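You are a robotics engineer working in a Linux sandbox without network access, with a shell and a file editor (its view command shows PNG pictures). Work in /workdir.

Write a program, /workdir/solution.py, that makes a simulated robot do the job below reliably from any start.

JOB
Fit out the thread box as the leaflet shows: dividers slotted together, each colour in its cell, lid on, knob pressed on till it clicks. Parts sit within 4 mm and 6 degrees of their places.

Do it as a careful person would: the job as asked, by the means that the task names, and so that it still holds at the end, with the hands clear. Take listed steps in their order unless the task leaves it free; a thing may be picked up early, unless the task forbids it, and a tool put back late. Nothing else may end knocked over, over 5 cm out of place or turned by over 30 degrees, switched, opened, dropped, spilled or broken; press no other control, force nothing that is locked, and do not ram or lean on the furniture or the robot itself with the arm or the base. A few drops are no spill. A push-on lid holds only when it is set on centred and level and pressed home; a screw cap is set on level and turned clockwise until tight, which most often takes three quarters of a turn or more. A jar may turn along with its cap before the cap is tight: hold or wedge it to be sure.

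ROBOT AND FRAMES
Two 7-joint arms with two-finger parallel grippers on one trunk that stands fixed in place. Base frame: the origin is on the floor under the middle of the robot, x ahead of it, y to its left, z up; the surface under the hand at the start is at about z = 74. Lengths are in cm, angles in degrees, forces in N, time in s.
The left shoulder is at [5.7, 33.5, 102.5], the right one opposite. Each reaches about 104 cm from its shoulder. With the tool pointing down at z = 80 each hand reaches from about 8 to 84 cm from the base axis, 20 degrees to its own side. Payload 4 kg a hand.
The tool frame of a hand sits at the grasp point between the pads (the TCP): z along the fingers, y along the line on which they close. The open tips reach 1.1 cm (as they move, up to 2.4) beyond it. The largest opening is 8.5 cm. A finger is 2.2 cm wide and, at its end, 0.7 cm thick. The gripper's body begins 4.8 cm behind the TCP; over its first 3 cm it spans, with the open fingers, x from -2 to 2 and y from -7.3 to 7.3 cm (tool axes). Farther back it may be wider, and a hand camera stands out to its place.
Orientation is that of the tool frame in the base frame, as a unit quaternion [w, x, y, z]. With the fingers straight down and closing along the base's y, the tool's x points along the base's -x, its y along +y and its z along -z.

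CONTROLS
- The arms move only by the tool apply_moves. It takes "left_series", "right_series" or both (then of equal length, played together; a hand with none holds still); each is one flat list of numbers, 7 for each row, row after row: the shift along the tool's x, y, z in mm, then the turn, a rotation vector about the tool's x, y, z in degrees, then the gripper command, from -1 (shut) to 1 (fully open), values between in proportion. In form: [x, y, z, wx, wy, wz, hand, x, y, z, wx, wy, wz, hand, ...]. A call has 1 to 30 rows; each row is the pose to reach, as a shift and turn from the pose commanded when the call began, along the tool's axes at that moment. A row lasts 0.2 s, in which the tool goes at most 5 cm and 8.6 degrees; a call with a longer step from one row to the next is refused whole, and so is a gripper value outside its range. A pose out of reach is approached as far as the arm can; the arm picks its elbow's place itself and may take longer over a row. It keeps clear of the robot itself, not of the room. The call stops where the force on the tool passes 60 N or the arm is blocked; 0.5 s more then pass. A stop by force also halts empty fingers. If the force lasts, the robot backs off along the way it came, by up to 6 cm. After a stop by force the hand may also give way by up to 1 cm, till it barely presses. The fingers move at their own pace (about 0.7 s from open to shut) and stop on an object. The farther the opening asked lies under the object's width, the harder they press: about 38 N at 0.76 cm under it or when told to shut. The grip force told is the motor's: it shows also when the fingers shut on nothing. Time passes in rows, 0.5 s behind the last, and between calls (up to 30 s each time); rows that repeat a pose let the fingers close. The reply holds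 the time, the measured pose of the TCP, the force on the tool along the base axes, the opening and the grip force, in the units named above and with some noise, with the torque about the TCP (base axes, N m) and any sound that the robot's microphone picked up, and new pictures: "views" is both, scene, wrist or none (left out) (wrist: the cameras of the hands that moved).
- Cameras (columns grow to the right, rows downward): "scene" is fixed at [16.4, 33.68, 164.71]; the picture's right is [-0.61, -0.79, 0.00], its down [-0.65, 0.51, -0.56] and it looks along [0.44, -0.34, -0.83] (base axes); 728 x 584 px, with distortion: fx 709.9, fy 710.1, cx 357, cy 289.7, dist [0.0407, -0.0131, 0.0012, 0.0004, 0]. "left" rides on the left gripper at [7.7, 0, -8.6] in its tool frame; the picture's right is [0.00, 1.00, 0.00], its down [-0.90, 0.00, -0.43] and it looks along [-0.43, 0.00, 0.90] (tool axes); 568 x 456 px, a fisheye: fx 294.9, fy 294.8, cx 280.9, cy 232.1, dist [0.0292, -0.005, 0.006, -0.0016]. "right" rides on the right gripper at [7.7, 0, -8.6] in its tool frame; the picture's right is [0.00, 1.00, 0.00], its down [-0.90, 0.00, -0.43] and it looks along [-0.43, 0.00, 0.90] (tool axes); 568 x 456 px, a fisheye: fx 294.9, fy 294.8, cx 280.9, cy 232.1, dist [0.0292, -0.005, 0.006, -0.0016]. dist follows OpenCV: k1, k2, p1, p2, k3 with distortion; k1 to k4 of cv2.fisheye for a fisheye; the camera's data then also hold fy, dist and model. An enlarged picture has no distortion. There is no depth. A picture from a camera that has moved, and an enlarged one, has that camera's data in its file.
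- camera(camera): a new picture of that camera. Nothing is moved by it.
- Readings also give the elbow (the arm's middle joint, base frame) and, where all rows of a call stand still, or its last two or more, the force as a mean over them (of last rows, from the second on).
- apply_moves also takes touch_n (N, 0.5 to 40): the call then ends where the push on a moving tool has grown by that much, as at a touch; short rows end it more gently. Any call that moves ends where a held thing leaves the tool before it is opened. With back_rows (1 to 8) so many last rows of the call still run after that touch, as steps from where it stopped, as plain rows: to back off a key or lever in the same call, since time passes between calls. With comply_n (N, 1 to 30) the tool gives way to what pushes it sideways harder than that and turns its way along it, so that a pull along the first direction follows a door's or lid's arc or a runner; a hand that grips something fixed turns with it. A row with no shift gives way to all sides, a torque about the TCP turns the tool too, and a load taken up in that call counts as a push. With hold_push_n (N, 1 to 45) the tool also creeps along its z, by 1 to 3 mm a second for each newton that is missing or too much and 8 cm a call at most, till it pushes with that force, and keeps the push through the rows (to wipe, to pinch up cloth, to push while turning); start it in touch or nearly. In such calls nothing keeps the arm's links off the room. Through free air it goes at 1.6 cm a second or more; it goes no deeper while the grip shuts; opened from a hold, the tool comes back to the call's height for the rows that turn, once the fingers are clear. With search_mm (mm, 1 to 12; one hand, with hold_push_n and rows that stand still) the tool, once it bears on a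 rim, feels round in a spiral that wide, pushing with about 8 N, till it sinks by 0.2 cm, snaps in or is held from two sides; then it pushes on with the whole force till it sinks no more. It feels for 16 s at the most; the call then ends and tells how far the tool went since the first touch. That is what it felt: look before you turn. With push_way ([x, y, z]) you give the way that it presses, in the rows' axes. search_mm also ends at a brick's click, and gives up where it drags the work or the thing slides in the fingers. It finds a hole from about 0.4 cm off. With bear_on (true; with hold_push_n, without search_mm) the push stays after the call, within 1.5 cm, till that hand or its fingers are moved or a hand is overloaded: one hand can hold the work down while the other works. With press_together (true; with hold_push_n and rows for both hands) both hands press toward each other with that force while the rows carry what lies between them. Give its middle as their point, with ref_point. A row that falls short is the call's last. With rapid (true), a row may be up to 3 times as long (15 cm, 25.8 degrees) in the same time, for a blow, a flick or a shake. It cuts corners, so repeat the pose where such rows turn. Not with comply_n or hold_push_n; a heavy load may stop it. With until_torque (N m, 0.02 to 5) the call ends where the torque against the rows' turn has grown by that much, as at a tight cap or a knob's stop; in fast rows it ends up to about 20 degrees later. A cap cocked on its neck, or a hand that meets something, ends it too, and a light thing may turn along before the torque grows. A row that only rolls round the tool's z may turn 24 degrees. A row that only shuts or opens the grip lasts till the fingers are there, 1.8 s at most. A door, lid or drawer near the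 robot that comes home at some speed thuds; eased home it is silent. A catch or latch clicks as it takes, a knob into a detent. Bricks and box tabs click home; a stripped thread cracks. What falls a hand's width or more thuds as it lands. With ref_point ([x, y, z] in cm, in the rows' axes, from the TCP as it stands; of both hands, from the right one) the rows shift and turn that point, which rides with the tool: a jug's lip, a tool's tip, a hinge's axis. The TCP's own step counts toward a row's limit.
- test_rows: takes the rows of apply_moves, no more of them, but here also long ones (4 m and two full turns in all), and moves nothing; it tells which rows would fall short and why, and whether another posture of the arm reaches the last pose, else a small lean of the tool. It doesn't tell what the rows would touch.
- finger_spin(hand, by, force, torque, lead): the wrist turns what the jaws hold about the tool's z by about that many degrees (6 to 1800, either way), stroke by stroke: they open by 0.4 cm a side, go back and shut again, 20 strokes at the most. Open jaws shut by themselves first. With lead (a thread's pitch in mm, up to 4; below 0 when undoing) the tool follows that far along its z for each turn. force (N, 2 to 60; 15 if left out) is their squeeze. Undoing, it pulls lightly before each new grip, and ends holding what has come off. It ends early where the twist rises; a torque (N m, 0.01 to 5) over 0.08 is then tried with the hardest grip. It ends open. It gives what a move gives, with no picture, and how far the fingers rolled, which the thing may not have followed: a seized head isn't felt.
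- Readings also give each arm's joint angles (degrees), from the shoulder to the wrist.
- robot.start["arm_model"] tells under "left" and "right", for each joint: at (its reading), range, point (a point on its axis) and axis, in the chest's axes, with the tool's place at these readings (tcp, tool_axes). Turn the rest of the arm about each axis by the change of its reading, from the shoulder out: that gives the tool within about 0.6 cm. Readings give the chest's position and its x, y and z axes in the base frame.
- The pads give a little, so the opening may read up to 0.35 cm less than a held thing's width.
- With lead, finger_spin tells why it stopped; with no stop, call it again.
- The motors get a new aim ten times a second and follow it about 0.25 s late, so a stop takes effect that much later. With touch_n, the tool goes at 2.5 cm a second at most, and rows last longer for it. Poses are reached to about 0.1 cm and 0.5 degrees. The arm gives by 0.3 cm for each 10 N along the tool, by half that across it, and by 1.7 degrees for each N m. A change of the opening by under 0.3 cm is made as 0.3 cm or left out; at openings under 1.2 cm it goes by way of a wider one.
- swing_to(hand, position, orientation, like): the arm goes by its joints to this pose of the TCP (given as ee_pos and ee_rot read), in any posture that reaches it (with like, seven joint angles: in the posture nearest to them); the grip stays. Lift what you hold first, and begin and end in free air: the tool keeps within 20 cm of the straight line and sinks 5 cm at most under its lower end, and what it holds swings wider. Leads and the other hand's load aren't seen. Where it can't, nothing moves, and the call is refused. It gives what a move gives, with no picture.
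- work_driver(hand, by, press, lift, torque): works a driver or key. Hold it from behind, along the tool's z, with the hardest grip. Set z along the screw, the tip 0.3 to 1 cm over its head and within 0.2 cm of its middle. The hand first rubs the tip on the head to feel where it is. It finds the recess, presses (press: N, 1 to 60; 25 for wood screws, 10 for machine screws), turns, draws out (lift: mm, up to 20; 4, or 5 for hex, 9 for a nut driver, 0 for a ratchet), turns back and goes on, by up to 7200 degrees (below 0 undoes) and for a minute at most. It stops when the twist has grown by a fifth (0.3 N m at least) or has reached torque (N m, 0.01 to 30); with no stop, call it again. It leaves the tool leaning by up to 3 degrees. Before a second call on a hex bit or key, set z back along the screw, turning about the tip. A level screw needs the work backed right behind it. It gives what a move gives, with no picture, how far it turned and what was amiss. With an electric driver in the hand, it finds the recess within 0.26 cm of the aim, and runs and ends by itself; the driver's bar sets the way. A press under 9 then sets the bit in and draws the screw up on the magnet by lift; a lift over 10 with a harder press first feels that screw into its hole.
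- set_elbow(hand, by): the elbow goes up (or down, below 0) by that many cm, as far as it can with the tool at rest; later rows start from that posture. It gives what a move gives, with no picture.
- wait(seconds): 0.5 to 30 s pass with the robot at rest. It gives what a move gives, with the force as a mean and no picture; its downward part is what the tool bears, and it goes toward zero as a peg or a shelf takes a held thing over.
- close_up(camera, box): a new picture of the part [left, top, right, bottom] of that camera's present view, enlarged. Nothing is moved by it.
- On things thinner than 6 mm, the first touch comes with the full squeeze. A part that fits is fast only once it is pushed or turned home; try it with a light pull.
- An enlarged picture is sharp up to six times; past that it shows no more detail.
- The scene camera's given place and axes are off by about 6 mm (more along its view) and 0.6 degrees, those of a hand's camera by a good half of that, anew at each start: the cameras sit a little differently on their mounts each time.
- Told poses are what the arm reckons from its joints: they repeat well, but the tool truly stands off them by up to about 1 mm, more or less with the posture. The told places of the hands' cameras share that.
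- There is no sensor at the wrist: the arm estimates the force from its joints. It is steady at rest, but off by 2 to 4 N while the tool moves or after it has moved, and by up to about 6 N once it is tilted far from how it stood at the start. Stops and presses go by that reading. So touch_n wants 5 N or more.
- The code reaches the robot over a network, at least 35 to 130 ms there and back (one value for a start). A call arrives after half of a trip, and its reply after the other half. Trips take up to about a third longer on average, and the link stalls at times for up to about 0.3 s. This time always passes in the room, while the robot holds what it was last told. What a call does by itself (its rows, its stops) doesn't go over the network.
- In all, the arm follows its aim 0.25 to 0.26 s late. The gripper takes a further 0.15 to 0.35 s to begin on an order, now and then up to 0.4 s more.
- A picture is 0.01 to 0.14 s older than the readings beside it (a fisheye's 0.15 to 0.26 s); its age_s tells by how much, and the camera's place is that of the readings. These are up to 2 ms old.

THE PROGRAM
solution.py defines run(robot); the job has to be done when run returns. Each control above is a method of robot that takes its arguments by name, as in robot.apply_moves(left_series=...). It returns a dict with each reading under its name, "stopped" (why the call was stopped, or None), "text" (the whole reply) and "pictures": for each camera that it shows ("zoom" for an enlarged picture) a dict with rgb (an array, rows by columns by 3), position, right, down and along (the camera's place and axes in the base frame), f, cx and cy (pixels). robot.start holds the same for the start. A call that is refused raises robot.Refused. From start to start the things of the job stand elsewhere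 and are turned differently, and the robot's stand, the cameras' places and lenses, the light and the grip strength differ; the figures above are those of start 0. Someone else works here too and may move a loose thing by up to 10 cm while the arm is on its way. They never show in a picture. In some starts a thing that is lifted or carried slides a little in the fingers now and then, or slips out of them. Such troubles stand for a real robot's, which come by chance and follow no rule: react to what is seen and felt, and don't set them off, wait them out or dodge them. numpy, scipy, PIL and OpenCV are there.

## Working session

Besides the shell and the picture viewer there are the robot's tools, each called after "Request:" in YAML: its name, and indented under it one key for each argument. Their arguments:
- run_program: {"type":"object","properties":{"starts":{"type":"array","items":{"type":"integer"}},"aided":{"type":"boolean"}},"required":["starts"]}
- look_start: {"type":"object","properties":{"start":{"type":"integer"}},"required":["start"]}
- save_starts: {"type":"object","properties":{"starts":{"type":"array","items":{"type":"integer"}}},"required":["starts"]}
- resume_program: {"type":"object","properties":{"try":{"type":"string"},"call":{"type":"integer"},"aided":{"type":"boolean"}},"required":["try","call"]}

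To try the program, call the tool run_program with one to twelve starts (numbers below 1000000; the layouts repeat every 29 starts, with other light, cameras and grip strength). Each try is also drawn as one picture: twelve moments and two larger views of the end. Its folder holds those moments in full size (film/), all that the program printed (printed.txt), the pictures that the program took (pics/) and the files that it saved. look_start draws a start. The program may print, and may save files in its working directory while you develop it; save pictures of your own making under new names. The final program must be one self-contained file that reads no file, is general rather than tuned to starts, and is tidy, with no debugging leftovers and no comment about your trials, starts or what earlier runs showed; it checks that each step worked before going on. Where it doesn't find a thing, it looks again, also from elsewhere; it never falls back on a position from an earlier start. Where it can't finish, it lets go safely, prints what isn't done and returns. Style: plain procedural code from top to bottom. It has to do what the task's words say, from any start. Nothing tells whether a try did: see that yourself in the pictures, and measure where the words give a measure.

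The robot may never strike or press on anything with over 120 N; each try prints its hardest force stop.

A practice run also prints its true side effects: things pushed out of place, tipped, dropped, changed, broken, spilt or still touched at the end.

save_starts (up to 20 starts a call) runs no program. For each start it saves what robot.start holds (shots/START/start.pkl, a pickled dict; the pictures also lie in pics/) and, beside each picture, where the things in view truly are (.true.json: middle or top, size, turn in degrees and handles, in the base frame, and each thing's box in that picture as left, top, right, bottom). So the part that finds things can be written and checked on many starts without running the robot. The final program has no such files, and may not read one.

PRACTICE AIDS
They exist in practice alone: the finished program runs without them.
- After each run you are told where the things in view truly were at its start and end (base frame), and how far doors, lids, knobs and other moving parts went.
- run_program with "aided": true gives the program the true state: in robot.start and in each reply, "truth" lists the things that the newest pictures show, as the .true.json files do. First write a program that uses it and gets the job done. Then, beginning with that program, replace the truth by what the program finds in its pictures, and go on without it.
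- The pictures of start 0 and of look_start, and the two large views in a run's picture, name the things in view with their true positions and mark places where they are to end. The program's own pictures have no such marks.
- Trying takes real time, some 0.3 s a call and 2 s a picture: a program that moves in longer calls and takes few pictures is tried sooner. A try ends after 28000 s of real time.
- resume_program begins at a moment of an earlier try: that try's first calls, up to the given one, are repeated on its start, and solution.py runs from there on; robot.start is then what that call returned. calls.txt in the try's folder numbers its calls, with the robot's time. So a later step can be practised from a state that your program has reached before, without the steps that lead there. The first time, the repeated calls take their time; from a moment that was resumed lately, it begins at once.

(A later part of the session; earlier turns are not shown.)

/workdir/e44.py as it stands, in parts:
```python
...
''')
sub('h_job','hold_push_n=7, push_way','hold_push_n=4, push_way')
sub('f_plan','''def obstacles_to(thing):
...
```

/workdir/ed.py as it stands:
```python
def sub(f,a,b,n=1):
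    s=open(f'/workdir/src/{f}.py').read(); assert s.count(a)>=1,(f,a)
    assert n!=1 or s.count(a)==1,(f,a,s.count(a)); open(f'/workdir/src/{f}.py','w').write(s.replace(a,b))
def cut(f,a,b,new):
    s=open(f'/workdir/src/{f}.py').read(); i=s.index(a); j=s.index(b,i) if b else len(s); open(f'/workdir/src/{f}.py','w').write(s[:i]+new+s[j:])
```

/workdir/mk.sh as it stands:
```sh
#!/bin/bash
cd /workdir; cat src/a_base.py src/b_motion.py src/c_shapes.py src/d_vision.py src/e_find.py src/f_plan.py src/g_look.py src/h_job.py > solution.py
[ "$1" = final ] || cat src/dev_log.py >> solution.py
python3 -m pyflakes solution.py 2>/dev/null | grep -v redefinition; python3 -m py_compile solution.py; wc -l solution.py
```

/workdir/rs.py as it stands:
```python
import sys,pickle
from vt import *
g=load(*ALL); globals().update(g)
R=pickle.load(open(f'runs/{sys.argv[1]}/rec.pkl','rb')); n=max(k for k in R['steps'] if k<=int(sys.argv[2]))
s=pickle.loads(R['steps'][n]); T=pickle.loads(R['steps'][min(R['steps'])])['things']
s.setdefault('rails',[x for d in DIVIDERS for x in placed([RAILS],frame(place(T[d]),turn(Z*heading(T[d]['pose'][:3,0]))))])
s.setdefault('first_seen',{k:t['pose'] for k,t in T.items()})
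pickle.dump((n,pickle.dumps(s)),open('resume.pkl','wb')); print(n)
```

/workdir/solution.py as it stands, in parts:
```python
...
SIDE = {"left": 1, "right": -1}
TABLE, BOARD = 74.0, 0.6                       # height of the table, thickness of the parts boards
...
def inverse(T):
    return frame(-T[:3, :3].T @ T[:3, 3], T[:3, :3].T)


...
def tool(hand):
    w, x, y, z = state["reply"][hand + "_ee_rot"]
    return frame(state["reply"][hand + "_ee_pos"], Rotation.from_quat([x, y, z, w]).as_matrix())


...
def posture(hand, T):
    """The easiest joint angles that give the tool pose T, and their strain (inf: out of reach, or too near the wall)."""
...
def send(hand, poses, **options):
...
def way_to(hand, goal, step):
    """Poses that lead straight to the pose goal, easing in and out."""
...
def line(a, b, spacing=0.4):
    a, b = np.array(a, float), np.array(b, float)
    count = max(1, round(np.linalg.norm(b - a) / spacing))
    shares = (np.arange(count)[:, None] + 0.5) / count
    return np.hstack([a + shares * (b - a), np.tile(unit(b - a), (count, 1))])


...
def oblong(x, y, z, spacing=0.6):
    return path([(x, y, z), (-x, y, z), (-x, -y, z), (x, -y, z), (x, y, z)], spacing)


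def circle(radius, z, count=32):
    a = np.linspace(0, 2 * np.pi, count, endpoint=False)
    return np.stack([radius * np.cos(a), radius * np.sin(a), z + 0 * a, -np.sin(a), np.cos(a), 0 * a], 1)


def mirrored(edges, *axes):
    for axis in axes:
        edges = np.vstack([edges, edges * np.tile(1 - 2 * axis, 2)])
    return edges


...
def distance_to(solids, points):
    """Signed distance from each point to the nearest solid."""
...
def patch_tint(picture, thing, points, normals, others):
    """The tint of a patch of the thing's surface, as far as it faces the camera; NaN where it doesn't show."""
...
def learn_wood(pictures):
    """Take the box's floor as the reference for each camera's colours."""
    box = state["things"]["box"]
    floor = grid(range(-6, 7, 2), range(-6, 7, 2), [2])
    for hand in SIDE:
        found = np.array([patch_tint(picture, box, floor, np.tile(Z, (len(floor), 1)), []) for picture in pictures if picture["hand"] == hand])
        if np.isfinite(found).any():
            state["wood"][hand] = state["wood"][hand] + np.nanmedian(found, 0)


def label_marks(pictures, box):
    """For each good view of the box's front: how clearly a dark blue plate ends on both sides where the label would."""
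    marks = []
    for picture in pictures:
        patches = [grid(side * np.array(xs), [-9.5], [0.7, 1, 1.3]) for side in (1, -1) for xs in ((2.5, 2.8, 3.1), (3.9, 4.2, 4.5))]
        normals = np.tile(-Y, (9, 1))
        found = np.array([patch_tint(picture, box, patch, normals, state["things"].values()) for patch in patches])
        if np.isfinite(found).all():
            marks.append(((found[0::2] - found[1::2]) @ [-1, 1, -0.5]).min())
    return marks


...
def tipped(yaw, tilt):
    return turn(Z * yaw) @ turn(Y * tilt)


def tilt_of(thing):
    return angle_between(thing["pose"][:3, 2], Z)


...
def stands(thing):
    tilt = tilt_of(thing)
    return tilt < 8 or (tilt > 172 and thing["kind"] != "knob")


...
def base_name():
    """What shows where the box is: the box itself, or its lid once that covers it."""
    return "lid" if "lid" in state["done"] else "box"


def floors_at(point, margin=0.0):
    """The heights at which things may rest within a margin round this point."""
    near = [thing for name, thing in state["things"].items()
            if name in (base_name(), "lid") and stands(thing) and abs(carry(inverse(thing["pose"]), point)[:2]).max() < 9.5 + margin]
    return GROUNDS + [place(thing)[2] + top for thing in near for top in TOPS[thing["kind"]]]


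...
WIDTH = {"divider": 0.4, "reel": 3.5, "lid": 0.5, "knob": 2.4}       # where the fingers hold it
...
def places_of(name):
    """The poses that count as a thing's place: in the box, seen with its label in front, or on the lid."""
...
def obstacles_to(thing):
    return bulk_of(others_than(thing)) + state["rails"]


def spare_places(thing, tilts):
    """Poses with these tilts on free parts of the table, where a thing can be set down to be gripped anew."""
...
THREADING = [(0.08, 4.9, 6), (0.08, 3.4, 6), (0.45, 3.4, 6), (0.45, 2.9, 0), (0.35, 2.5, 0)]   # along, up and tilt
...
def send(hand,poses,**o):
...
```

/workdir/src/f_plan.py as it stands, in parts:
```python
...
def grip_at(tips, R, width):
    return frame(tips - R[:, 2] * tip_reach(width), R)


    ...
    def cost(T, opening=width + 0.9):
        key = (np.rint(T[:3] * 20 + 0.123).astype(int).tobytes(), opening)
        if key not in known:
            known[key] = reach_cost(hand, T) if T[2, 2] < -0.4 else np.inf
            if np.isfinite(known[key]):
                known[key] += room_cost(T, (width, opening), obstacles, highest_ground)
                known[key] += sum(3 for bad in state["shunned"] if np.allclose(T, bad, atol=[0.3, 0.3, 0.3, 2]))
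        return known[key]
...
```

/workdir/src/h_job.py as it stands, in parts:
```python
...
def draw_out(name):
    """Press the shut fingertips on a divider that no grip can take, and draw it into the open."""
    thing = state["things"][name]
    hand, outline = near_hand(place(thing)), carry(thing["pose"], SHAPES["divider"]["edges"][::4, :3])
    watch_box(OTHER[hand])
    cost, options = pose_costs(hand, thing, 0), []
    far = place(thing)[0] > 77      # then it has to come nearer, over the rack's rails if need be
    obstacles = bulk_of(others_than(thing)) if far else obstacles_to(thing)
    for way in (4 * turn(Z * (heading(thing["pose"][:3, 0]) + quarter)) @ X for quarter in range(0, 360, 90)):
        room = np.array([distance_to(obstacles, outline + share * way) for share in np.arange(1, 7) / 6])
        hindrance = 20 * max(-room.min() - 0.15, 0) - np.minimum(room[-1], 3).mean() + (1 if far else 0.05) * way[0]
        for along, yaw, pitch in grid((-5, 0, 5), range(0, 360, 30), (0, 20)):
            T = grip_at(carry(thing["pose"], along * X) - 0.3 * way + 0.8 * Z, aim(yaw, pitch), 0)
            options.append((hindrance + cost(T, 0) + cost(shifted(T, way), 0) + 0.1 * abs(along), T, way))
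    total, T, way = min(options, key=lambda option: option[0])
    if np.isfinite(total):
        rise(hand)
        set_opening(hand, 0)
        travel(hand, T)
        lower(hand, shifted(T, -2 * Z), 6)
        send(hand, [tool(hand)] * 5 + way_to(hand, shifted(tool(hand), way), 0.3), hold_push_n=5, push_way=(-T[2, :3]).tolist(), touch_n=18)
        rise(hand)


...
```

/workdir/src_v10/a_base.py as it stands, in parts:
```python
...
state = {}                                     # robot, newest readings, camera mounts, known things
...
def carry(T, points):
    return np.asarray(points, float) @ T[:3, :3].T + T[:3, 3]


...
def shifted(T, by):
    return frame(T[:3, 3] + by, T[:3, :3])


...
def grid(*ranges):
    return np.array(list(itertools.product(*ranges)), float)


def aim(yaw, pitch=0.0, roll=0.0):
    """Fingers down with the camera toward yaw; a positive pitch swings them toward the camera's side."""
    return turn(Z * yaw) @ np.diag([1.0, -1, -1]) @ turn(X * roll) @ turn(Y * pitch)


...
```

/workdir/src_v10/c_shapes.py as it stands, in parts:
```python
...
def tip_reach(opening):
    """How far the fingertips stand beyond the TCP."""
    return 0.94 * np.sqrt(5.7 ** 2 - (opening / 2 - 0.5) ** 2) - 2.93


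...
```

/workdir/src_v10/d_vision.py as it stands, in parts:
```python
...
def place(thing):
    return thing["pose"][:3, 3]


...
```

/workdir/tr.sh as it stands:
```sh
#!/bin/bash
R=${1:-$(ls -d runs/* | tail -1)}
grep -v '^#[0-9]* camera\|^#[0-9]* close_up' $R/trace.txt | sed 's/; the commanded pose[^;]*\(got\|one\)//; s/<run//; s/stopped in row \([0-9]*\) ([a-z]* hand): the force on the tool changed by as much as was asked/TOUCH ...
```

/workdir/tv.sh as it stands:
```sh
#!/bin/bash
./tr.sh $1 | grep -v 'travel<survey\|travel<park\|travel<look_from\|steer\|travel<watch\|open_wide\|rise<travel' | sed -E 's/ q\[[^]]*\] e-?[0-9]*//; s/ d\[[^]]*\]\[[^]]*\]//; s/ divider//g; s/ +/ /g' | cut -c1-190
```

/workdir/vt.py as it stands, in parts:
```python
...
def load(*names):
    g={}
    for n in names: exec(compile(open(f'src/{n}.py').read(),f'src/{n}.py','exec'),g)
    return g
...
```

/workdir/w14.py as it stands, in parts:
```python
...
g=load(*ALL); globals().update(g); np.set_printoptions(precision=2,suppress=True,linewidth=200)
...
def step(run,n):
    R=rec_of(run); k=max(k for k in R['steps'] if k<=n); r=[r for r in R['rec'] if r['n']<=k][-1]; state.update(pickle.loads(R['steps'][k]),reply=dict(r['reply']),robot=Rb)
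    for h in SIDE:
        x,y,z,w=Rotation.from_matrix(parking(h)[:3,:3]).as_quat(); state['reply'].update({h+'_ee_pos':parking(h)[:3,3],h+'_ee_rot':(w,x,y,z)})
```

```bash
cd /workdir && ./tv.sh runs/044_start340 | grep -E "draw_out|PLAN|INSPECT|STOCK|SETB|FAIL|^ second" | grep -v "rise\|set_opening" | cut -c1-175 | head -40; python3 rs.py 039_start340 304
```

```text
INSPECT 313 second upper [80.6 20.35 75.62] y90.0 t61.1 | err[-0. 0.05 0.02] y-90.0 t64 ev0.51
PLAN none second upper
#330 t886 travel<draw_out l n26 p[80.96, 15.41, 85.24] y-0p20r0 F[-1.0, -2.3, 1.6] g0.0/19 
#331 t890 lower<draw_out l n24 {'touch_n': 6} p[80.91, 15.41, 78.59] y0p20r-0 F[-2.2, -2.8, 1.9] g0.0/19 TOUCH20 
#332 t895 draw_out<plan_to_make_room l n22 {'hold_push_n': 5, 'touch_n': 18} p[77.28, 15.36, 77.22] y0p21r-0 F[1.1, -1.1, 4.7] g0.0/18 
SETBACK no hand can get at the second upper
STOCK [] missing; wall -64.5
 second upper [80.52 20.29 75.62] y89.3 t61.2 | err[ 0.12 -0.01 0.02] y-90.0 t64 ev0.48
INSPECT 377 second upper [80.47 20.32 75.56] y89.5 t62.1 | err[ 0.07 0.02 -0.04] y-90.0 t64 ev0.53
PLAN none second upper
#394 t1098 travel<draw_out l n26 p[80.81, 15.38, 85.29] y0p20r-0 F[-0.5, -0.6, 0.0] g0.0/20 
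#395 t1102 lower<draw_out l n25 {'touch_n': 6} p[80.82, 15.3, 78.62] y-0p20r-0 F[-0.9, -2.7, 2.8] g0.0/21 TOUCH21 
#396 t1107 draw_out<plan_to_make_room l n22 {'hold_push_n': 5, 'touch_n': 18} p[77.1, 15.32, 77.21] y-0p21r-0 F[-0.6, -1.5, 4.5] g0.0/16 
SETBACK no hand can get at the second upper
STOCK [] missing; wall -64.5
 second upper [80.18 20.27 75.63] y89.7 t65.5 | err[-0.02 -0.03 0.03] y-90.0 t64 ev0.52
INSPECT 443 second upper [80.25 20.28 75.63] y89.3 t63.7 | err[ 0.05 -0.02 0.03] y-90.0 t64 ev0.53
PLAN none second upper
#459 t1304 travel<draw_out l n26 p[80.56, 20.38, 85.1] y0p20r0 F[-2.5, -2.6, -0.3] g0.0/20 
#460 t1309 lower<draw_out l n24 {'touch_n': 6} p[80.62, 20.31, 78.66] y0p20r0 F[-2.4, -2.8, -0.5] g0.0/16 TOUCH21 
#461 t1314 draw_out<plan_to_make_room l n22 {'hold_push_n': 5, 'touch_n': 18} p[76.81, 20.37, 77.87] y0p20r0 F[2.5, -1.7, 4.1] g0.0/21 
SETBACK no hand can get at the second upper
 refit [467, 469, 471] FAILED ev-0.04 moved0.00 red [59.94 26.56 77.5 ] y0.0 t0.0 | err[ 2.14 -0.14 0. ] y-92.0 t0
 refit [467, 469, 471] FAILED ev0.05 moved0.00 orange [52.42 17.5 75.75] y89.7 t90.0 | err[ 1.82 -0.1 0.05] y89.0 t90
 refit [467, 469, 471] FAILED ev-0.02 moved0.00 yellow [59.94 33.25 77.5 ] y-0.0 t0.0 | err[ 1.94 -0.15 0. ] y-91.0 t0
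 refit [467, 469, 471] FAILED ev-0.06 moved0.00 pink [68.42 19.22 77.5 ] y0.0 t0.0 | err[ 2.32 -0.08 0. ] y-75.0 t0
 refit [467, 469, 471] FAILED ev-0.05 moved0.00 white [61.38 9.94 77.5 ] y0.0 t0.0 | err[ 2.38 -0.06 0. ] y-156.0 t0
 refit [467, 469, 471] FAILED ev-0.06 moved0.00 black [67.47 26.55 77.5 ] y-0.0 t0.0 | err[ 2.17 -0.05 0. ] y-92.0 t0
STOCK [] missing; wall -64.5
 second upper [77.94 20.17 75.54] y88.6 t60.0 | err[ 0.04 -0.03 -0.06] y-91.0 t64 ev0.53
INSPECT 573 second upper [77.92 20.19 75.57] y88.8 t60.8 | err[ 0.02 -0.01 -0.03] y-91.0 t64 ev0.55
PLAN second upper left cost 8.3 final False from second upper [77.92 20.19 75.57] y88.8 t60.8 | err[ 0.02 -0.01 -0.03] y-91.0 t64
304
```

```bash
cd /workdir && python3 -c "
from ed import *
sub('h_job','+ 0.1 * abs(along), T, way','+ abs(along), T, way')" && ./mk.sh && python3 rs.py 039_start340 304
```

```text
1951 solution.py
304
```

Request:
resume_program:
  try: "039_start340"
  call: 304
  aided: true

```text
start 340: the program ran to its end; ended at 2108 s after 445 calls; force stops 0; side effects: none; picture: runs/045_start340/film.png
truly, at the start (base frame, cm): thread box middle [66.0, -8.1, 76.8], turned 96.0 degrees; slotted divider middle [74.9, 23.2, 76.4], turned -90.0 degrees; slotted divider middle [78.7, 23.2, 76.4], turned -90.0 degrees; slotted divider middle [82.5, 23.2, 76.4], turned -90.0 degrees; slotted divider middle [86.3, 23.2, 76.4], turned -90.0 degrees; red reel middle [60.8, 26.6, 77.5], turned -90.0 degrees; orange reel middle [52.4, 17.5, 75.7], turned 90.0 degrees; yellow reel middle [60.8, 33.2, 77.5], turned -90.0 degrees; green reel middle [59.2, -47.8, 77.5], turned 163.0 degrees; blue reel middle [67.9, 6.2, 75.7], turned 175.0 degrees; purple reel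 middle [61.6, -27.0, 77.5], turned 93.0 degrees; pink reel middle [69.3, 19.2, 77.5], turned -75.0 degrees; white reel middle [62.3, 9.9, 77.5], turned -156.0 degrees; black reel middle [68.3, 26.6, 77.5], turned -90.0 degrees; window lid middle [78.2, -43.7, 78.2], turned -43.0 degrees; lid knob middle [60.6, -37.1, 75.7], turned 46.0 degrees
truly, at the end (base frame, cm): 
Setback: no hand can get at the second upper divider.
Setback: no hand can get at the second upper divider.
Setback: no hand can get at the second upper divider.
Setback: no hand can get at the second upper divider.
Setback: no hand can get at the second upper divider.
The thread box is fitted out.
```

```bash
cd /workdir && ./tv.sh runs/045_start340 | grep -E "draw_out|PLAN|INSPECT|STOCK|SETB|^ second" | grep -v "rise\|set_opening" | cut -c1-175 | head -40; python3 rs.py 041_start350 251
```

```text
INSPECT 304 second upper [86.21 20.57 75.89] y98.6 t90.5 | err[ 0.01 -0.03 -0.01] y-82.0 t90 ev0.58
PLAN none second upper
#321 t825 travel<draw_out l n26 p[85.65, 19.26, 85.26] y0p20r-0 F[-1.3, -2.6, -0.6] g0.0/19 
#322 t830 lower<draw_out l n24 {'touch_n': 6} p[85.6, 19.41, 78.63] y-0p20r0 F[-2.8, -1.6, 0.9] g0.0/15 TOUCH21 
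#323 t835 draw_out<plan_to_make_room l n22 {'hold_push_n': 5, 'touch_n': 18} p[84.97, 23.21, 78.32] y-0p20r0 F[-2.1, -6.3, 4.5] g0.0/15 
SETBACK no hand can get at the second upper
STOCK [] missing; wall -64.5
 second upper [86.46 21.1 75.92] y99.5 t90.9 | err[0.06 0. 0.02] y-81.0 t90 ev0.55
INSPECT 372 second upper [86.46 21.07 75.89] y99.4 t90.6 | err[ 0.06 -0.03 -0.01] y-81.0 t90 ev0.57
PLAN none second upper
#389 t1037 travel<draw_out l n26 p[85.72, 19.96, 85.04] y0p20r0 F[-2.4, -1.5, -0.9] g0.0/18 
#390 t1042 lower<draw_out l n23 {'touch_n': 6} p[85.81, 19.79, 78.65] y0p20r-0 F[-3.8, -3.6, 1.5] g0.0/15 TOUCH21 
#391 t1047 draw_out<plan_to_make_room l n22 {'hold_push_n': 5, 'touch_n': 18} p[85.18, 23.85, 78.33] y0p20r-0 F[-3.2, -3.8, 4.1] g0.0/15 
SETBACK no hand can get at the second upper
STOCK [] missing; wall -64.5
 second upper [86.69 21.49 75.9 ] y99.8 t90.2 | err[-0.01 -0.01 0. ] y-80.0 t90 ev0.56
INSPECT 438 second upper [86.68 21.49 75.95] y99.9 t90.0 | err[-0.02 -0.01 0.05] y-80.0 t90 ev0.59
PLAN none second upper
#455 t1238 travel<draw_out l n26 p[86.14, 26.64, 85.15] y0p20r0 F[-1.6, -1.7, -0.6] g0.0/20 
#456 t1242 lower<draw_out l n23 {'touch_n': 6} p[86.16, 26.6, 78.7] y0p20r0 F[-1.6, -1.6, -0.5] g0.0/20 TOUCH20 
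#457 t1247 draw_out<plan_to_make_room l n22 {'hold_push_n': 5, 'touch_n': 18} p[82.37, 25.97, 77.87] y-0p20r-0 F[-0.5, -1.3, 3.6] g0.0/15 
SETBACK no hand can get at the second upper
STOCK [] missing; wall -64.5
 second upper [84.68 21.17 75.94] y98.5 t90.7 | err[-0.02 -0.03 0.04] y-81.0 t90 ev0.58
INSPECT 561 second upper [84.71 21.17 75.88] y98.7 t90.7 | err[ 0.01 -0.03 -0.02] y-81.0 t90 ev0.59
PLAN none second upper
#581 t1628 travel<draw_out l n26 p[85.06, 21.33, 85.22] y-0p20r-0 F[-2.9, -2.1, 0.8] g0.0/20 
#582 t1633 lower<draw_out l n23 {'touch_n': 6} p[85.14, 21.3, 78.7] y0p20r0 F[-0.4, -1.2, 0.9] g0.0/15 TOUCH21 
#583 t1638 draw_out<plan_to_make_room l n22 {'hold_push_n': 5, 'touch_n': 18} p[81.31, 20.71, 77.88] y0p21r0 F[2.1, -0.9, 4.1] g0.0/14 
SETBACK no hand can get at the second upper
STOCK [] missing; wall -64.5
 second upper [83.56 20.98 75.92] y97.5 t91.0 | err[-0.04 -0.02 0.02] y-83.0 t90 ev0.57
INSPECT 629 second upper [83.59 21. 75.91] y97.5 t90.1 | err[-0.01 -0. 0.01] y-83.0 t90 ev0.60
PLAN none second upper
#646 t1831 travel<draw_out l n26 p[83.91, 21.38, 85.21] y0p20r-0 F[-2.3, -3.5, 0.3] g0.0/20 
#647 t1836 lower<draw_out l n23 {'touch_n': 6} p[84.04, 21.14, 78.71] y-0p20r-0 F[-1.7, -1.6, -1.1] g0.0/15 TOUCH21 
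#648 t1841 draw_out<plan_to_make_room l n22 {'hold_push_n': 5, 'touch_n': 18} p[80.15, 20.59, 77.87] y-0p20r-0 F[0.1, -2.3, 4.9] g0.0/15 
SETBACK no hand can get at the second upper
STOCK [] missing; wall -64.5
 second upper [82.26 20.75 75.9 ] y95.8 t90.8 | err[-0.04 0.05 0. ] y-84.0 t90 ev0.56
251
```

Request:
resume_program:
  try: "041_start350"
  call: 251
  aided: true

```text
start 350: the program ran to its end; ended at 2133 s after 506 calls; force stops 0; side effects: none; picture: runs/046_start350/film.png
truly, at the start (base frame, cm): thread box middle [72.1, 5.7, 76.8], turned -94.0 degrees; slotted divider middle [74.9, 33.2, 76.4], turned -90.0 degrees; slotted divider middle [78.7, 33.2, 76.4], turned -90.0 degrees; slotted divider middle [82.5, 33.2, 76.4], turned -90.0 degrees; slotted divider middle [86.3, 33.2, 76.4], turned -90.0 degrees; red reel middle [60.7, 34.4, 77.5], turned -134.0 degrees; orange reel middle [68.3, 43.2, 77.5], turned -90.0 degrees; yellow reel middle [58.8, 41.9, 77.5], turned -155.0 degrees; green reel middle [64.5, -14.3, 77.5], turned -114.0 degrees; blue reel middle [63.5, 22.9, 77.5], turned 135.0 degrees; purple reel middle [58.9, -42.2, 75.7], turned 175.0 degrees; pink reel middle [68.3, 29.9, 77.5], turned -90.0 degrees; white reel middle [52.3, 26.6, 75.7], turned 96.0 degrees; black reel middle [68.3, 36.5, 77.5], turned -90.0 degrees; window lid middle [75.0, -32.5, 78.2], turned 81.0 degrees; lid knob middle [59.3, -13.7, 75.7], turned -27.0 degrees
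truly, at the end (base frame, cm): thread box middle [71.5, 6.4, 76.8], turned -94.0 degrees; slotted divider middle [74.2, 6.1, 77.8], turned -94.0 degrees; slotted divider middle [68.8, 6.5, 77.8], turned -94.0 degrees; slotted divider middle [71.4, 3.7, 77.8], turned -4.0 degrees; slotted divider middle [71.8, 9.0, 77.8], turned -4.0 degrees; red reel middle [55.1, 34.9, 77.5], turned -136.0 degrees; orange reel middle [62.9, 43.6, 77.5], turned -91.0 degrees; yellow reel middle [53.4, 42.5, 77.5], turned -157.0 degrees; green reel middle [64.5, -14.3, 77.5], turned -114.0 degrees; blue reel middle [57.5, 23.4, 77.5], turned 133.0 degrees; purple reel middle [58.9, -42.2, 75.7], turned 175.0 degrees; pink reel middle [62.6, 30.2, 77.5], turned -91.0 degrees; white reel middle [48.0, 27.1, 75.7], turned 88.0 degrees; black reel middle [62.8, 36.9, 77.5], turned -92.0 degrees; window lid middle [75.0, -32.5, 78.2], turned 81.0 degrees; lid knob middle [59.3, -13.7, 75.7], turned -27.0 degrees
Setback: the second upper divider is not where it was set down.
Setback: no hand can get at the first upper divider.
Setback: the first upper divider slipped out of the fingers.
Setback: no hand can get at the first upper divider.
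The thread box is fitted out.
```

```bash
cd /workdir && ./tv.sh runs/046_start350 | grep -E "draw_out|PLAN|INSPECT|STOCK|SETB|^ first" | grep -v "rise\|set_opening" | cut -c1-175 | head -40
```

```text
INSPECT 251 first upper [80.23 31.06 75.59] y89.7 t115.5 | err[ 0.13 -0.04 -0.01] y-90.0 t117 ev0.47
PLAN none first upper
PLAN second upper left cost 6.1 final False from second upper [86.54 33.2 76.4 ] y-90.0 t180.0 | err[ 0.14 0. -0. ] y-90.0 t180 OLD
SETBACK the second upper is not where it was set down
STOCK [] missing; wall -54.5
 first upper [80.1 31.09 75.66] y90.0 t115.3 | err[0.1 0.09 0.06] y-90.0 t117 ev0.47
INSPECT 318 first upper [80.1 31.02 75.6 ] y89.7 t115.3 | err[0.1 0.02 0. ] y-90.0 t117 ev0.47
PLAN none first upper
#336 t874 travel<draw_out l n26 p[80.5, 30.94, 85.25] y-0p20r-0 F[-1.1, 0.9, 0.3] g0.0/22 
#337 t879 lower<draw_out l n24 {'touch_n': 6} p[80.6, 31.08, 78.24] y0p20r0 F[2.4, 1.6, 0.5] g0.0/17 TOUCH22 
#338 t884 draw_out<plan_to_make_room l n22 {'hold_push_n': 5, 'touch_n': 18} p[76.78, 30.99, 78.73] y-0p21r-0 F[2.5, 0.7, 4.4] g0.0/17 
SETBACK no hand can get at the first upper
STOCK [] missing; wall -54.5
 first upper [76.74 31.01 75.92] y89.3 t89.8 | err[0.14 0.01 0.02] y-91.0 t90 ev0.58
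INSPECT 451 first upper [76.74 31.01 75.94] y89.2 t90.0 | err[0.14 0.01 0.04] y-91.0 t90 ev0.58
PLAN first upper left cost 2.8 final False from first upper [76.74 31.01 75.94] y89.2 t90.0 | err[0.14 0.01 0.04] y-91.0 t90
SETBACK the first upper slipped out of the fingers
STOCK [] missing; wall -54.5
 first upper [77.43 29.99 75.58] y89.6 t114.3 | err[ 0.13 -0.01 -0.02] y-90.0 t116 ev0.48
INSPECT 513 first upper [77.47 29.99 75.51] y89.6 t113.6 | err[ 0.17 -0.01 -0.09] y-90.0 t116 ev0.49
PLAN none first upper
#530 t1485 travel<draw_out l n26 p[77.9, 30.01, 85.35] y0p20r0 F[-0.3, 0.5, -2.7] g0.0/22 
#531 t1490 lower<draw_out l n25 {'touch_n': 6} p[77.98, 29.91, 78.22] y0p20r0 F[1.4, 1.4, -0.4] g0.0/22 TOUCH23 
#532 t1495 draw_out<plan_to_make_room l n22 {'hold_push_n': 5, 'touch_n': 18} p[74.23, 30.09, 78.58] y0p21r0 F[3.3, 0.3, 4.7] g0.0/17 
SETBACK no hand can get at the first upper
STOCK [] missing; wall -54.5
 first upper [74.2 30.09 75.63] y88.3 t117.0 | err[ 0.1 -0.01 0.03] y-92.0 t119 ev0.45
INSPECT 657 first upper [74.24 30.12 75.63] y88.0 t116.8 | err[0.14 0.02 0.03] y-92.0 t119 ev0.47
PLAN first upper left cost 9.9 final False from first upper [74.24 30.12 75.63] y88.0 t116.8 | err[0.14 0.02 0.03] y-92.0 t119
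PLAN first upper right cost 1.5 final True from first upper [ 46.05 -20.07 75.8 ] y-149.9 t180.0 | err[0.15 0.03 0. ] y30.0 t180
PLAN second upper left cost 0.7 final True from second upper [50.15 9.94 75.8 ] y-90.0 t180.0
```

```bash
cd /workdir && cat > e46.py <<'E'
from ed import *
cut('h_job','''        for along, yaw, pitch in grid((-5, 0, 5)''','''    total, T, way = min''','''        for along, back, yaw, pitch in grid((-5, 0, 5), (0, 0.3), range(0, 360, 30), (0, 20)):
            T = grip_at(carry(thing["pose"], along * X) - back * way + 0.8 * Z, aim(yaw, pitch), 0)
            options.append((hindrance + cost(T, 0) + cost(shifted(T, way), 0) + 0.6 * abs(along) - 5 * back, T, way))
''')
sub('h_job','hold_push_n=5, push_way','hold_push_n=7, push_way')
sub('h_job','(1 if far else 0.05) * way[0]','(2 if far else 0.05) * way[0]')
E
python3 e46.py && ./mk.sh && cat > w31.py <<'E'
from w14 import *
class Stop(Exception): pass
for run,n,name in (('045_start340',330,'second upper divider'),('045_start340',380,'second upper divider'),('045_start340',570,'second upper divider'),('044_start340',320,'second upper divider'),('046_start350',325,'first upper divider'),('046_start350',520,'first upper divider')):
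    step(run,n)
    def travel(hand,T): print(run,n,place(state['things'][name]),'tips',carry(T,Z*tip_reach(0)),sys._getframe(1).f_locals['way'],round(sys._getframe(1).f_locals['total'],1)); raise Stop
    g.update(watch_box=lambda h:0,rise=lambda h:0,set_opening=lambda *a:0,travel=travel)
    try: draw_out(name); print(run,n,'none')
    except Stop: pass
E
OMP_NUM_THREADS=1 python3 w31.py
```

```text
1951 solution.pyTraceback (most recent call last):
  File "/workdir/w31.py", line 4, in <module>
    step(run,n)
    ~~~~^^^^^^^
  File "/workdir/w14.py", line 17, in step
    R=rec_of(run); k=max(k for k in R['steps'] if k<=n); r=[r for r in R['rec'] if r['n']<=k][-1]; state.update(pickle.loads(R['steps'][k]),reply=dict(r['reply']),robot=Rb)
                                                           ~~~~~~~~~~~~~~~~~~~~~~~~~~~~~~~~~~^^^^
IndexError: list index out of range
```

```bash
cd /workdir && sed -i "s/('045_start340',330/('039_start340',310/; s/('044_start340',320/('044_start340',380/" w31.py && OMP_NUM_THREADS=1 python3 w31.py
```

```text
039_start340 310 [86.24 20.61 75.81] tips [86.24 20.61 76.61] [-3.95 -0.6   0.  ] -9.0
045_start340 380 [86.46 21.1  75.92] tips [86.46 21.1  76.72] [-3.94 -0.66  0.  ] -9.0
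045_start340 570 [84.68 21.17 75.94] tips [85.87 21.35 76.74] [-3.96 -0.59  0.  ] -11.2
044_start340 380 [80.52 20.29 75.62] tips [81.72 20.28 76.42] [-4.    0.05  0.  ] -11.3
046_start350 325 [80.1  31.09 75.66] tips [81.3  31.09 76.46] [-4.  0.  0.] -11.2
046_start350 520 [77.43 29.99 75.58] tips [78.63 29.98 76.38] [-4.    0.03  0.  ] -10.5
```

```bash
cd /workdir && ./mk.sh final && awk 'length>130{print FILENAME": "FNR": "length}' solution.py | wc -l; awk 'length>140{print FNR": "$0}' solution.py; sed -n '1,76p;120,169p;184,190p' src/c_shapes.py; python3 - <<'E'
import ast,re
s=open('/workdir/solution.py').read(); t=ast.parse(s)
names=[n.name for n in t.body if isinstance(n,(ast.FunctionDef,ast.ClassDef))]+[x.id for n in t.body if isinstance(n,ast.Assign) for tg in n.targets for x in ast.walk(tg) if isinstance(x,ast.Name)]
print([n for n in names if len(re.findall(r'\b'+n+r'\b',s))<2])
E
```

```text
1858 solution.py
21
179:         found.append(min((([168, 120, 168, 143, 135, 114, 168] - abs(q)) / 15).min(), (50 - swivel) / 20, (elbow[1] - state["wall"] - 10) / 5))
729:         found = np.array([patch_tint(picture, box, floor, np.tile(Z, (len(floor), 1)), []) for picture in pictures if picture["hand"] == hand])
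884:         return [peak for peak in found[:80] if not solids or distance_to(solids, np.array([[*peak[:2], floor + z - 0.3]]))[0] > 0.6][:number]
1059:     merit = np.minimum(distance_to(obstacles_to(thing), spots + 2 * Z), 13) - 0.15 * np.linalg.norm(spots - place(thing), axis=1) - 99 * ~level
1105:     for end, along, pitch, roll in itertools.product((0, 180), (-7.9, -7.4, -6.4, -5.3, 5.3, 6.4, 7.4, 7.9), (-10, 0, 10), range(-35, 36, 7)):


# ---------------------------------------------------------------- shapes
# A solid is (pose, half sizes, is_drum); an edge sample is a point followed by the edge's direction.

def block(middle, half):
    return frame(middle), np.array(half, float), False


def drum(radius, low, high):
    return frame((0, 0, (low + high) / 2)), np.array([radius, radius, (high - low) / 2]), True


def link(a, b, half_width, half_thickness):
    a, b = np.array(a, float), np.array(b, float)
    along = unit(b - a)
    axes = np.stack([X, np.cross(along, X), along], 1)
    return frame((a + b) / 2, axes), np.array([half_width, half_thickness, np.linalg.norm(b - a) / 2 + 0.6]), False


def placed(solids, T):
    return [(T @ pose, half, is_drum) for pose, half, is_drum in solids]


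def all_round(solid):
    return [copy for quarter in range(4) for copy in placed([solid], frame(R=turn(Z * 90 * quarter)))]


def line(a, b, spacing=0.4):
    a, b = np.array(a, float), np.array(b, float)
    count = max(1, round(np.linalg.norm(b - a) / spacing))
    shares = (np.arange(count)[:, None] + 0.5) / count
    return np.hstack([a + shares * (b - a), np.tile(unit(b - a), (count, 1))])


def path(corners, spacing=0.4):
    return np.vstack([line(a, b, spacing) for a, b in zip(corners, corners[1:])])


def oblong(x, y, z, spacing=0.6):
    return path([(x, y, z), (-x, y, z), (-x, -y, z), (x, -y, z), (x, y, z)], spacing)


def circle(radius, z, count=32):
    a = np.linspace(0, 2 * np.pi, count, endpoint=False)
    return np.stack([radius * np.cos(a), radius * np.sin(a), z + 0 * a, -np.sin(a), np.cos(a), 0 * a], 1)


def mirrored(edges, *axes):
    for axis in axes:
        edges = np.vstack([edges, edges * np.tile(1 - 2 * axis, 2)])
    return edges


def guide_edges():
    ribs = [path([(7.9, 2.7 + s * 0.65, 5.45), (7.3, 2.7 + s * 0.65, 5.45), (7.3, 2.7 + s * 0.65, 2.2)], 0.3) for s in (1, -1)]
    slots = [line((7.3, 2.7 + s * 0.24, 4.8), (7.3, 2.7 + s * 0.24, 2.2), 0.3) for s in (1, -1)]
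    return mirrored(np.vstack(ribs + slots), X, Y)


def slot_edges():
    corners = [(2.15, 1.8), (2.46, 1.3), (2.46, 0), (2.94, 0), (2.94, 1.3), (3.25, 1.8)]
    return mirrored(path([(x, 0.2, z) for x, z in corners], 0.25), X, Y)


def divider_edges():
    rim = np.vstack([line((0, 0.2, 1.8), (2.1, 0.2, 1.8), 0.5), line((3.3, 0.2, 1.8), (7.5, 0.2, 1.8), 0.5),
                     line((0, 0.2, -1.8), (2.1, 0.2, -1.8), 0.5), line((3.3, 0.2, -1.8), (7.5, 0.2, -1.8), 0.5),
                     line((7.8, 0.2, -1.5), (7.8, 0.2, 1.5), 0.25)])
    ends = mirrored(line((7.75, -0.2, 1.6), (7.75, 0.2, 1.6), 0.1), X, Z)
    backs = line((2.3, 0.2, -1.8), (3.1, 0.2, -1.8), 0.2)
    return np.vstack([mirrored(np.vstack([rim, backs]), X, Y), ends, slot_edges()])


# The box and the lid have their origin under the middle, the other things in it.
# "barrels" are round sides, whose outline depends on where they are seen from.
    for radius, low, high in shape["barrels"]:
        spread = np.arccos(min(radius / np.hypot(eye[0], eye[1]), 1))
        for a in np.arctan2(eye[1], eye[0]) + np.array([spread, -spread]):
            foot = radius * np.array([np.cos(a), np.sin(a), 0])
            parts.append(line(foot + low * Z, foot + high * Z, 0.25))
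    edges = np.vstack(parts)
    return np.hstack([carry(pose, edges[:, :3]), edges[:, 3:] @ pose[:3, :3].T])


def tip_reach(opening):
    """How far the fingertips stand beyond the TCP."""
    return 0.94 * np.sqrt(5.7 ** 2 - (opening / 2 - 0.5) ** 2) - 2.93


def finger_solids(opening):
    tip, half = tip_reach(opening), opening / 2
    solids = [block((0, 0, -6), (2, 3, 1.3))]
    for s in (1, -1):
        solids += [block((0, s * (half + 0.35), tip - 1.88), (1.1, 0.35, 1.88)),
                   block((0, s * (half + 1.05), tip - 2.6), (0.73, 0.35, 1.95)),
                   link((0, s * 1.3, -8), (0, s * (half + 0.8), tip - 4.8), 2.0, 0.7),
                   link((0, s * (half + 1), tip - 4.9), (0, s * (half + 2.7), tip - 5.1), 0.75, 0.6),
                   link((0, s * (half + 2.7), tip - 5.1), (0, s * (6.1 + 0.08 * opening), -6.6 - 0.28 * opening), 0.75, 0.65)]
    return solids


def hand_solids(opening):
    return finger_solids(opening) + [drum(4.1, -16, -7), drum(4.3, -34, -16), block((-4.4, 0, -10.4), (1.3, 2, 2.2)),
                                     block((8.2, 0, -10.4), (1.9, 1.5, 1.3)), block((5.7, 0, -15), (2.4, 4.8, 2.8))]


@functools.lru_cache(None)
def hand_points(opening):
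    """Points on the hand's surface, in the tool frame."""
    found = []
    for pose, half, is_drum in hand_solids(opening):
        points = grid(*(np.linspace(-h, h, int(2 * h / np.clip(half.max() / 3, 0.6, 2)) + 2) for h in half))
        points = points[(abs(points) > half - 1e-6).any(1)]
        if is_drum:
            points[:, :2] = unit(points[:, :2]) * abs(points[:, :2]).max(1, keepdims=True)
        found.append(carry(pose, points))
    return np.vstack(found)


def in_solids(solids, points):
    """The points in each solid's own frame, with the solids' half sizes and which of them are drums."""
    poses, halves, drums = (np.array(column) for column in zip(*solids))
    return (points - poses[:, None, :3, 3]) @ poses[:, :3, :3], halves[:, None], drums


        near, far = -halves / abs(way) - start / way, halves / abs(way) - start / way
        a, d = start[drums, :, :2], way[drums, :, :2]
        dd, ad = (d * d).sum(-1), (a * d).sum(-1)
        root = np.sqrt(ad ** 2 - dd * ((a * a).sum(-1) - halves[drums, :, 0] ** 2))
        near[drums, :, :2], far[drums, :, :2] = ((-ad - root) / dd)[..., None], ((root - ad) / dd)[..., None]
        return (np.maximum(near.max(-1), 0) < np.minimum(far.min(-1), 1)).any(0)
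[]
```

```bash
cd /workdir && awk 'length>130{print FILENAME": "$0}' src/[a-h]_*.py | sed 's/^src.//'
```

```text
b_motion.py:         found.append(min((([168, 120, 168, 143, 135, 114, 168] - abs(q)) / 15).min(), (50 - swivel) / 20, (elbow[1] - state["wall"] - 10) / 5))
d_vision.py:     return dict(lens_of(data), hand=hand, told=told, camera=told @ state["mount"][hand], hands=hands, rgb=rgb, field=edge_field(rgb))
e_find.py:     rings = [(circle(radius, z, 16), Z * np.sign(z)) for radius, z in ends] + [(circle(radius, z, 24), None) for radius, z in sides]
e_find.py:         found = np.array([patch_tint(picture, box, floor, np.tile(Z, (len(floor), 1)), []) for picture in pictures if picture["hand"] == hand])
e_find.py:         patches = [grid(side * np.array(xs), [-9.5], [0.7, 1, 1.3]) for side in (1, -1) for xs in ((2.5, 2.8, 3.1), (3.9, 4.2, 4.5))]
e_find.py: TOPS = {"box": (2, 5.6, 7.8), "lid": (6.35,)}            # what things may rest on: the box's floor, walls and reels; the lid's window
e_find.py:             if name in (base_name(), "lid") and stands(thing) and abs(carry(inverse(thing["pose"]), point)[:2]).max() < 9.5 + margin]
e_find.py:         return [peak for peak in found[:80] if not solids or distance_to(solids, np.array([[*peak[:2], floor + z - 0.3]]))[0] > 0.6][:number]
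e_find.py:         strip = np.vstack([oblong(7.8, 0.2, 0, 0.15), mirrored(np.vstack([beyond, line((7.8, 0, 0), (7.8, 0.2, 0), 0.04)]), X, Y)])
e_find.py:         if abs(tilt - rest) < (14 if small else 5) and (-0.9 if floor == TABLE or small else -0.3) < place(thing)[2] - height - floor < 0.3:
f_plan.py:     merit = np.minimum(distance_to(obstacles_to(thing), spots + 2 * Z), 13) - 0.15 * np.linalg.norm(spots - place(thing), axis=1) - 99 * ~level
f_plan.py:         poses += [frame(spot + RESTS[thing["kind"]][abs(tilt)] * Z, tipped(spin, tilt)) for spin in range(0, 360, 30) for tilt in tilts]
f_plan.py:     """Lists of poses to bring a thing to next, the best first: its place, a quarter turn nearer upright, or just into the open."""
f_plan.py:     for end, along, pitch, roll in itertools.product((0, 180), (-7.9, -7.4, -6.4, -5.3, 5.3, 6.4, 7.4, 7.9), (-10, 0, 10), range(-35, 36, 7)):
f_plan.py:     """Grips by the thing's width between the fingers; each is the tool's pose, the thing's once gripped, the opening and a cost."""
f_plan.py:     """The easiest way for this hand to take the thing and set it down in one of the goal poses; its cost is inf if there is none."""
h_job.py:         send(hand, [tool(hand)] * 5 + way_to(hand, shifted(tool(hand), way), 0.3), hold_push_n=7, push_way=(-T[2, :3]).tolist(), touch_n=18)
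h_job.py:     set_opening(hand, abs(plan["hold"][1, 1:3]) @ (0.4, 3.6) - 0.3 if by_edges else 0)      # card is held only lightly by its edges
h_job.py:     load.update(hand=taker, hold=hold, width=WIDTH["divider"], by_edges=False, goals=spare_places(thing, [180 * (tilt_of(thing) > 90)]))
h_job.py:     load.update(origin=load["goals"][0], final=any(posture(taker, goal @ inverse(hold))[1] < 5 for goal in places_of(load["name"])))
h_job.py:     ways = [[level @ frame((along, 0, up), turn(Y * tilt)) @ inverse(level) @ end for along, up, tilt in THREADING] for level in levels]
```

```bash
cd /workdir && cat > e47.py <<'E'
from ed import *
sub('b_motion','''        found.append(min((([168, 120, 168, 143, 135, 114, 168] - abs(q)) / 15).min(), (50 - swivel) / 20, (elbow[1] - state["wall"] - 10) / 5))
''','''        to_limits = ([168, 120, 168, 143, 135, 114, 168] - abs(q)).min()
        found.append(min(to_limits / 15, (50 - swivel) / 20, (elbow[1] - state["wall"] - 10) / 5))
''')
sub('d_vision','''hands=hands, rgb=rgb, field''','''hands=hands,
                rgb=rgb, field''')
sub('e_find','''for radius, z in ends] + [(circle(radius, z, 24), None) for radius, z in sides]''','''for radius, z in ends]
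    rings += [(circle(radius, z, 24), None) for radius, z in sides]''')
sub('e_find','''    for hand in SIDE:
        found = np.array([patch_tint(picture, box, floor, np.tile(Z, (len(floor), 1)), []) for picture in pictures if picture["hand"] == hand])
''','''    normals = np.tile(Z, (len(floor), 1))
    for hand in SIDE:
        found = np.array([patch_tint(picture, box, floor, normals, []) for picture in pictures if picture["hand"] == hand])
''')
sub('e_find','''    marks = []
    for picture in pictures:
        patches = [grid(side * np.array(xs), [-9.5], [0.7, 1, 1.3]) for side in (1, -1) for xs in ((2.5, 2.8, 3.1), (3.9, 4.2, 4.5))]
        normals = np.tile(-Y, (9, 1))
''','''    patches = [grid(side * np.array(xs), [-9.5], [0.7, 1, 1.3])
               for side in (1, -1) for xs in ((2.5, 2.8, 3.1), (3.9, 4.2, 4.5))]
    marks, normals = [], np.tile(-Y, (9, 1))
    for picture in pictures:
''')
sub('e_find',"# what things may rest on: the box's floor, walls and reels; the lid's window","# the box's floor, walls and reels, and the lid's window, may bear things")
sub('e_find','''    near = [thing for name, thing in state["things"].items()
            if name in (base_name(), "lid") and stands(thing) and abs(''','''    holders = [thing for name, thing in state["things"].items() if name in (base_name(), "lid") and stands(thing)]
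    near = [thing for thing in holders if abs(''')
sub('e_find','''        return [peak for peak in found[:80] if not solids or''','''        return [peak for peak in found[:80]
                if not solids or''')
sub('e_find','''        strip = np.vstack([oblong(7.8, 0.2, 0, 0.15), mirrored(np.vstack([beyond, line((7.8, 0, 0), (7.8, 0.2, 0), 0.04)]), X, Y)])
''','''        ends = mirrored(np.vstack([beyond, line((7.8, 0, 0), (7.8, 0.2, 0), 0.04)]), X, Y)
        strip = np.vstack([oblong(7.8, 0.2, 0, 0.15), ends])
''')
sub('e_find','''        if abs(tilt - rest) < (14 if small else 5) and (-0.9 if floor == TABLE or small else -0.3) < place(thing)[2] - height - floor < 0.3:
''','''        above = place(thing)[2] - height - floor
        if abs(tilt - rest) < (14 if small else 5) and (-0.9 if floor == TABLE or small else -0.3) < above < 0.3:
''')
sub('f_plan','''    merit = np.minimum(distance_to(obstacles_to(thing), spots + 2 * Z), 13) - 0.15 * np.linalg.norm(spots - place(thing), axis=1) - 99 * ~level
    poses = []
''','''    room = np.minimum(distance_to(obstacles_to(thing), spots + 2 * Z), 13)
    merit, poses = room - 0.15 * np.linalg.norm(spots - place(thing), axis=1) - 99 * ~level, []
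''')
sub('f_plan','''tipped(spin, tilt)) for spin in range(0, 360, 30) for tilt in tilts]''','''tipped(spin, tilt))
                  for spin in range(0, 360, 30) for tilt in tilts]''')
sub('f_plan',"Lists of poses to bring a thing to next, the best first: its place, a quarter turn nearer upright, or just into the open.","Lists of poses to bring a thing to next, the best first: its place, a quarter turn nearer upright, or aside.")
sub('f_plan','''    for end, along, pitch, roll in itertools.product((0, 180), (-7.9, -7.4, -6.4, -5.3, 5.3, 6.4, 7.4, 7.9), (-10, 0, 10), range(-35, 36, 7)):
''','''    alongs = (-7.9, -7.4, -6.4, -5.3, 5.3, 6.4, 7.4, 7.9)
    for end, along, pitch, roll in itertools.product((0, 180), alongs, (-10, 0, 10), range(-35, 36, 7)):
''')
sub('f_plan',"Grips by the thing's width between the fingers; each is the tool's pose, the thing's once gripped, the opening and a cost.","Grips, by the width between the fingers: the tool's pose, the thing's pose once gripped, the opening and a cost.")
sub('f_plan',"The easiest way for this hand to take the thing and set it down in one of the goal poses; its cost is inf if there is none.","The easiest way for this hand to take the thing and set it down in one of the goal poses (cost inf: none).")
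sub('h_job','''        send(hand, [tool(hand)] * 5 + way_to(hand, shifted(tool(hand), way), 0.3), hold_push_n=7,''','''        poses = [tool(hand)] * 5 + way_to(hand, shifted(tool(hand), way), 0.3)
        send(hand, poses, hold_push_n=7,''')
sub('h_job',"      # card is held only lightly by its edges","      # by its edges, card is held lightly")
sub('h_job','''    load.update(hand=taker, hold=hold, width=WIDTH["divider"], by_edges=False, goals=spare_places(thing, [180 * (tilt_of(thing) > 90)]))
    load.update(origin=load["goals"][0], final=any(posture(taker, goal @ inverse(hold))[1] < 5 for goal in places_of(load["name"])))
''','''    goals = spare_places(thing, [180 * (tilt_of(thing) > 90)])
    final = any(posture(taker, goal @ inverse(hold))[1] < 5 for goal in places_of(load["name"]))
    load.update(hand=taker, hold=hold, width=WIDTH["divider"], by_edges=False, goals=goals, origin=goals[0], final=final)
''')
sub('h_job','''@ end for along, up, tilt in THREADING] for level in levels]''','''@ end for along, up, tilt in THREADING]
            for level in levels]''')
E
python3 e47.py && echo 'dict()' > inject.txt && ./mk.sh final && awk 'length>130' solution.py | wc -l && cp -r src src_v11 && cp solution.py final_v2.py && grep -nE "open\(|pickle|truth|inject|import" solution.py
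```

```text
1870 solution.py
0
6:import contextlib
7:import functools
8:import itertools
10:import cv2
11:import numpy as np
12:from scipy.optimize import linear_sum_assignment
13:from scipy.spatial.transform import Rotation
```

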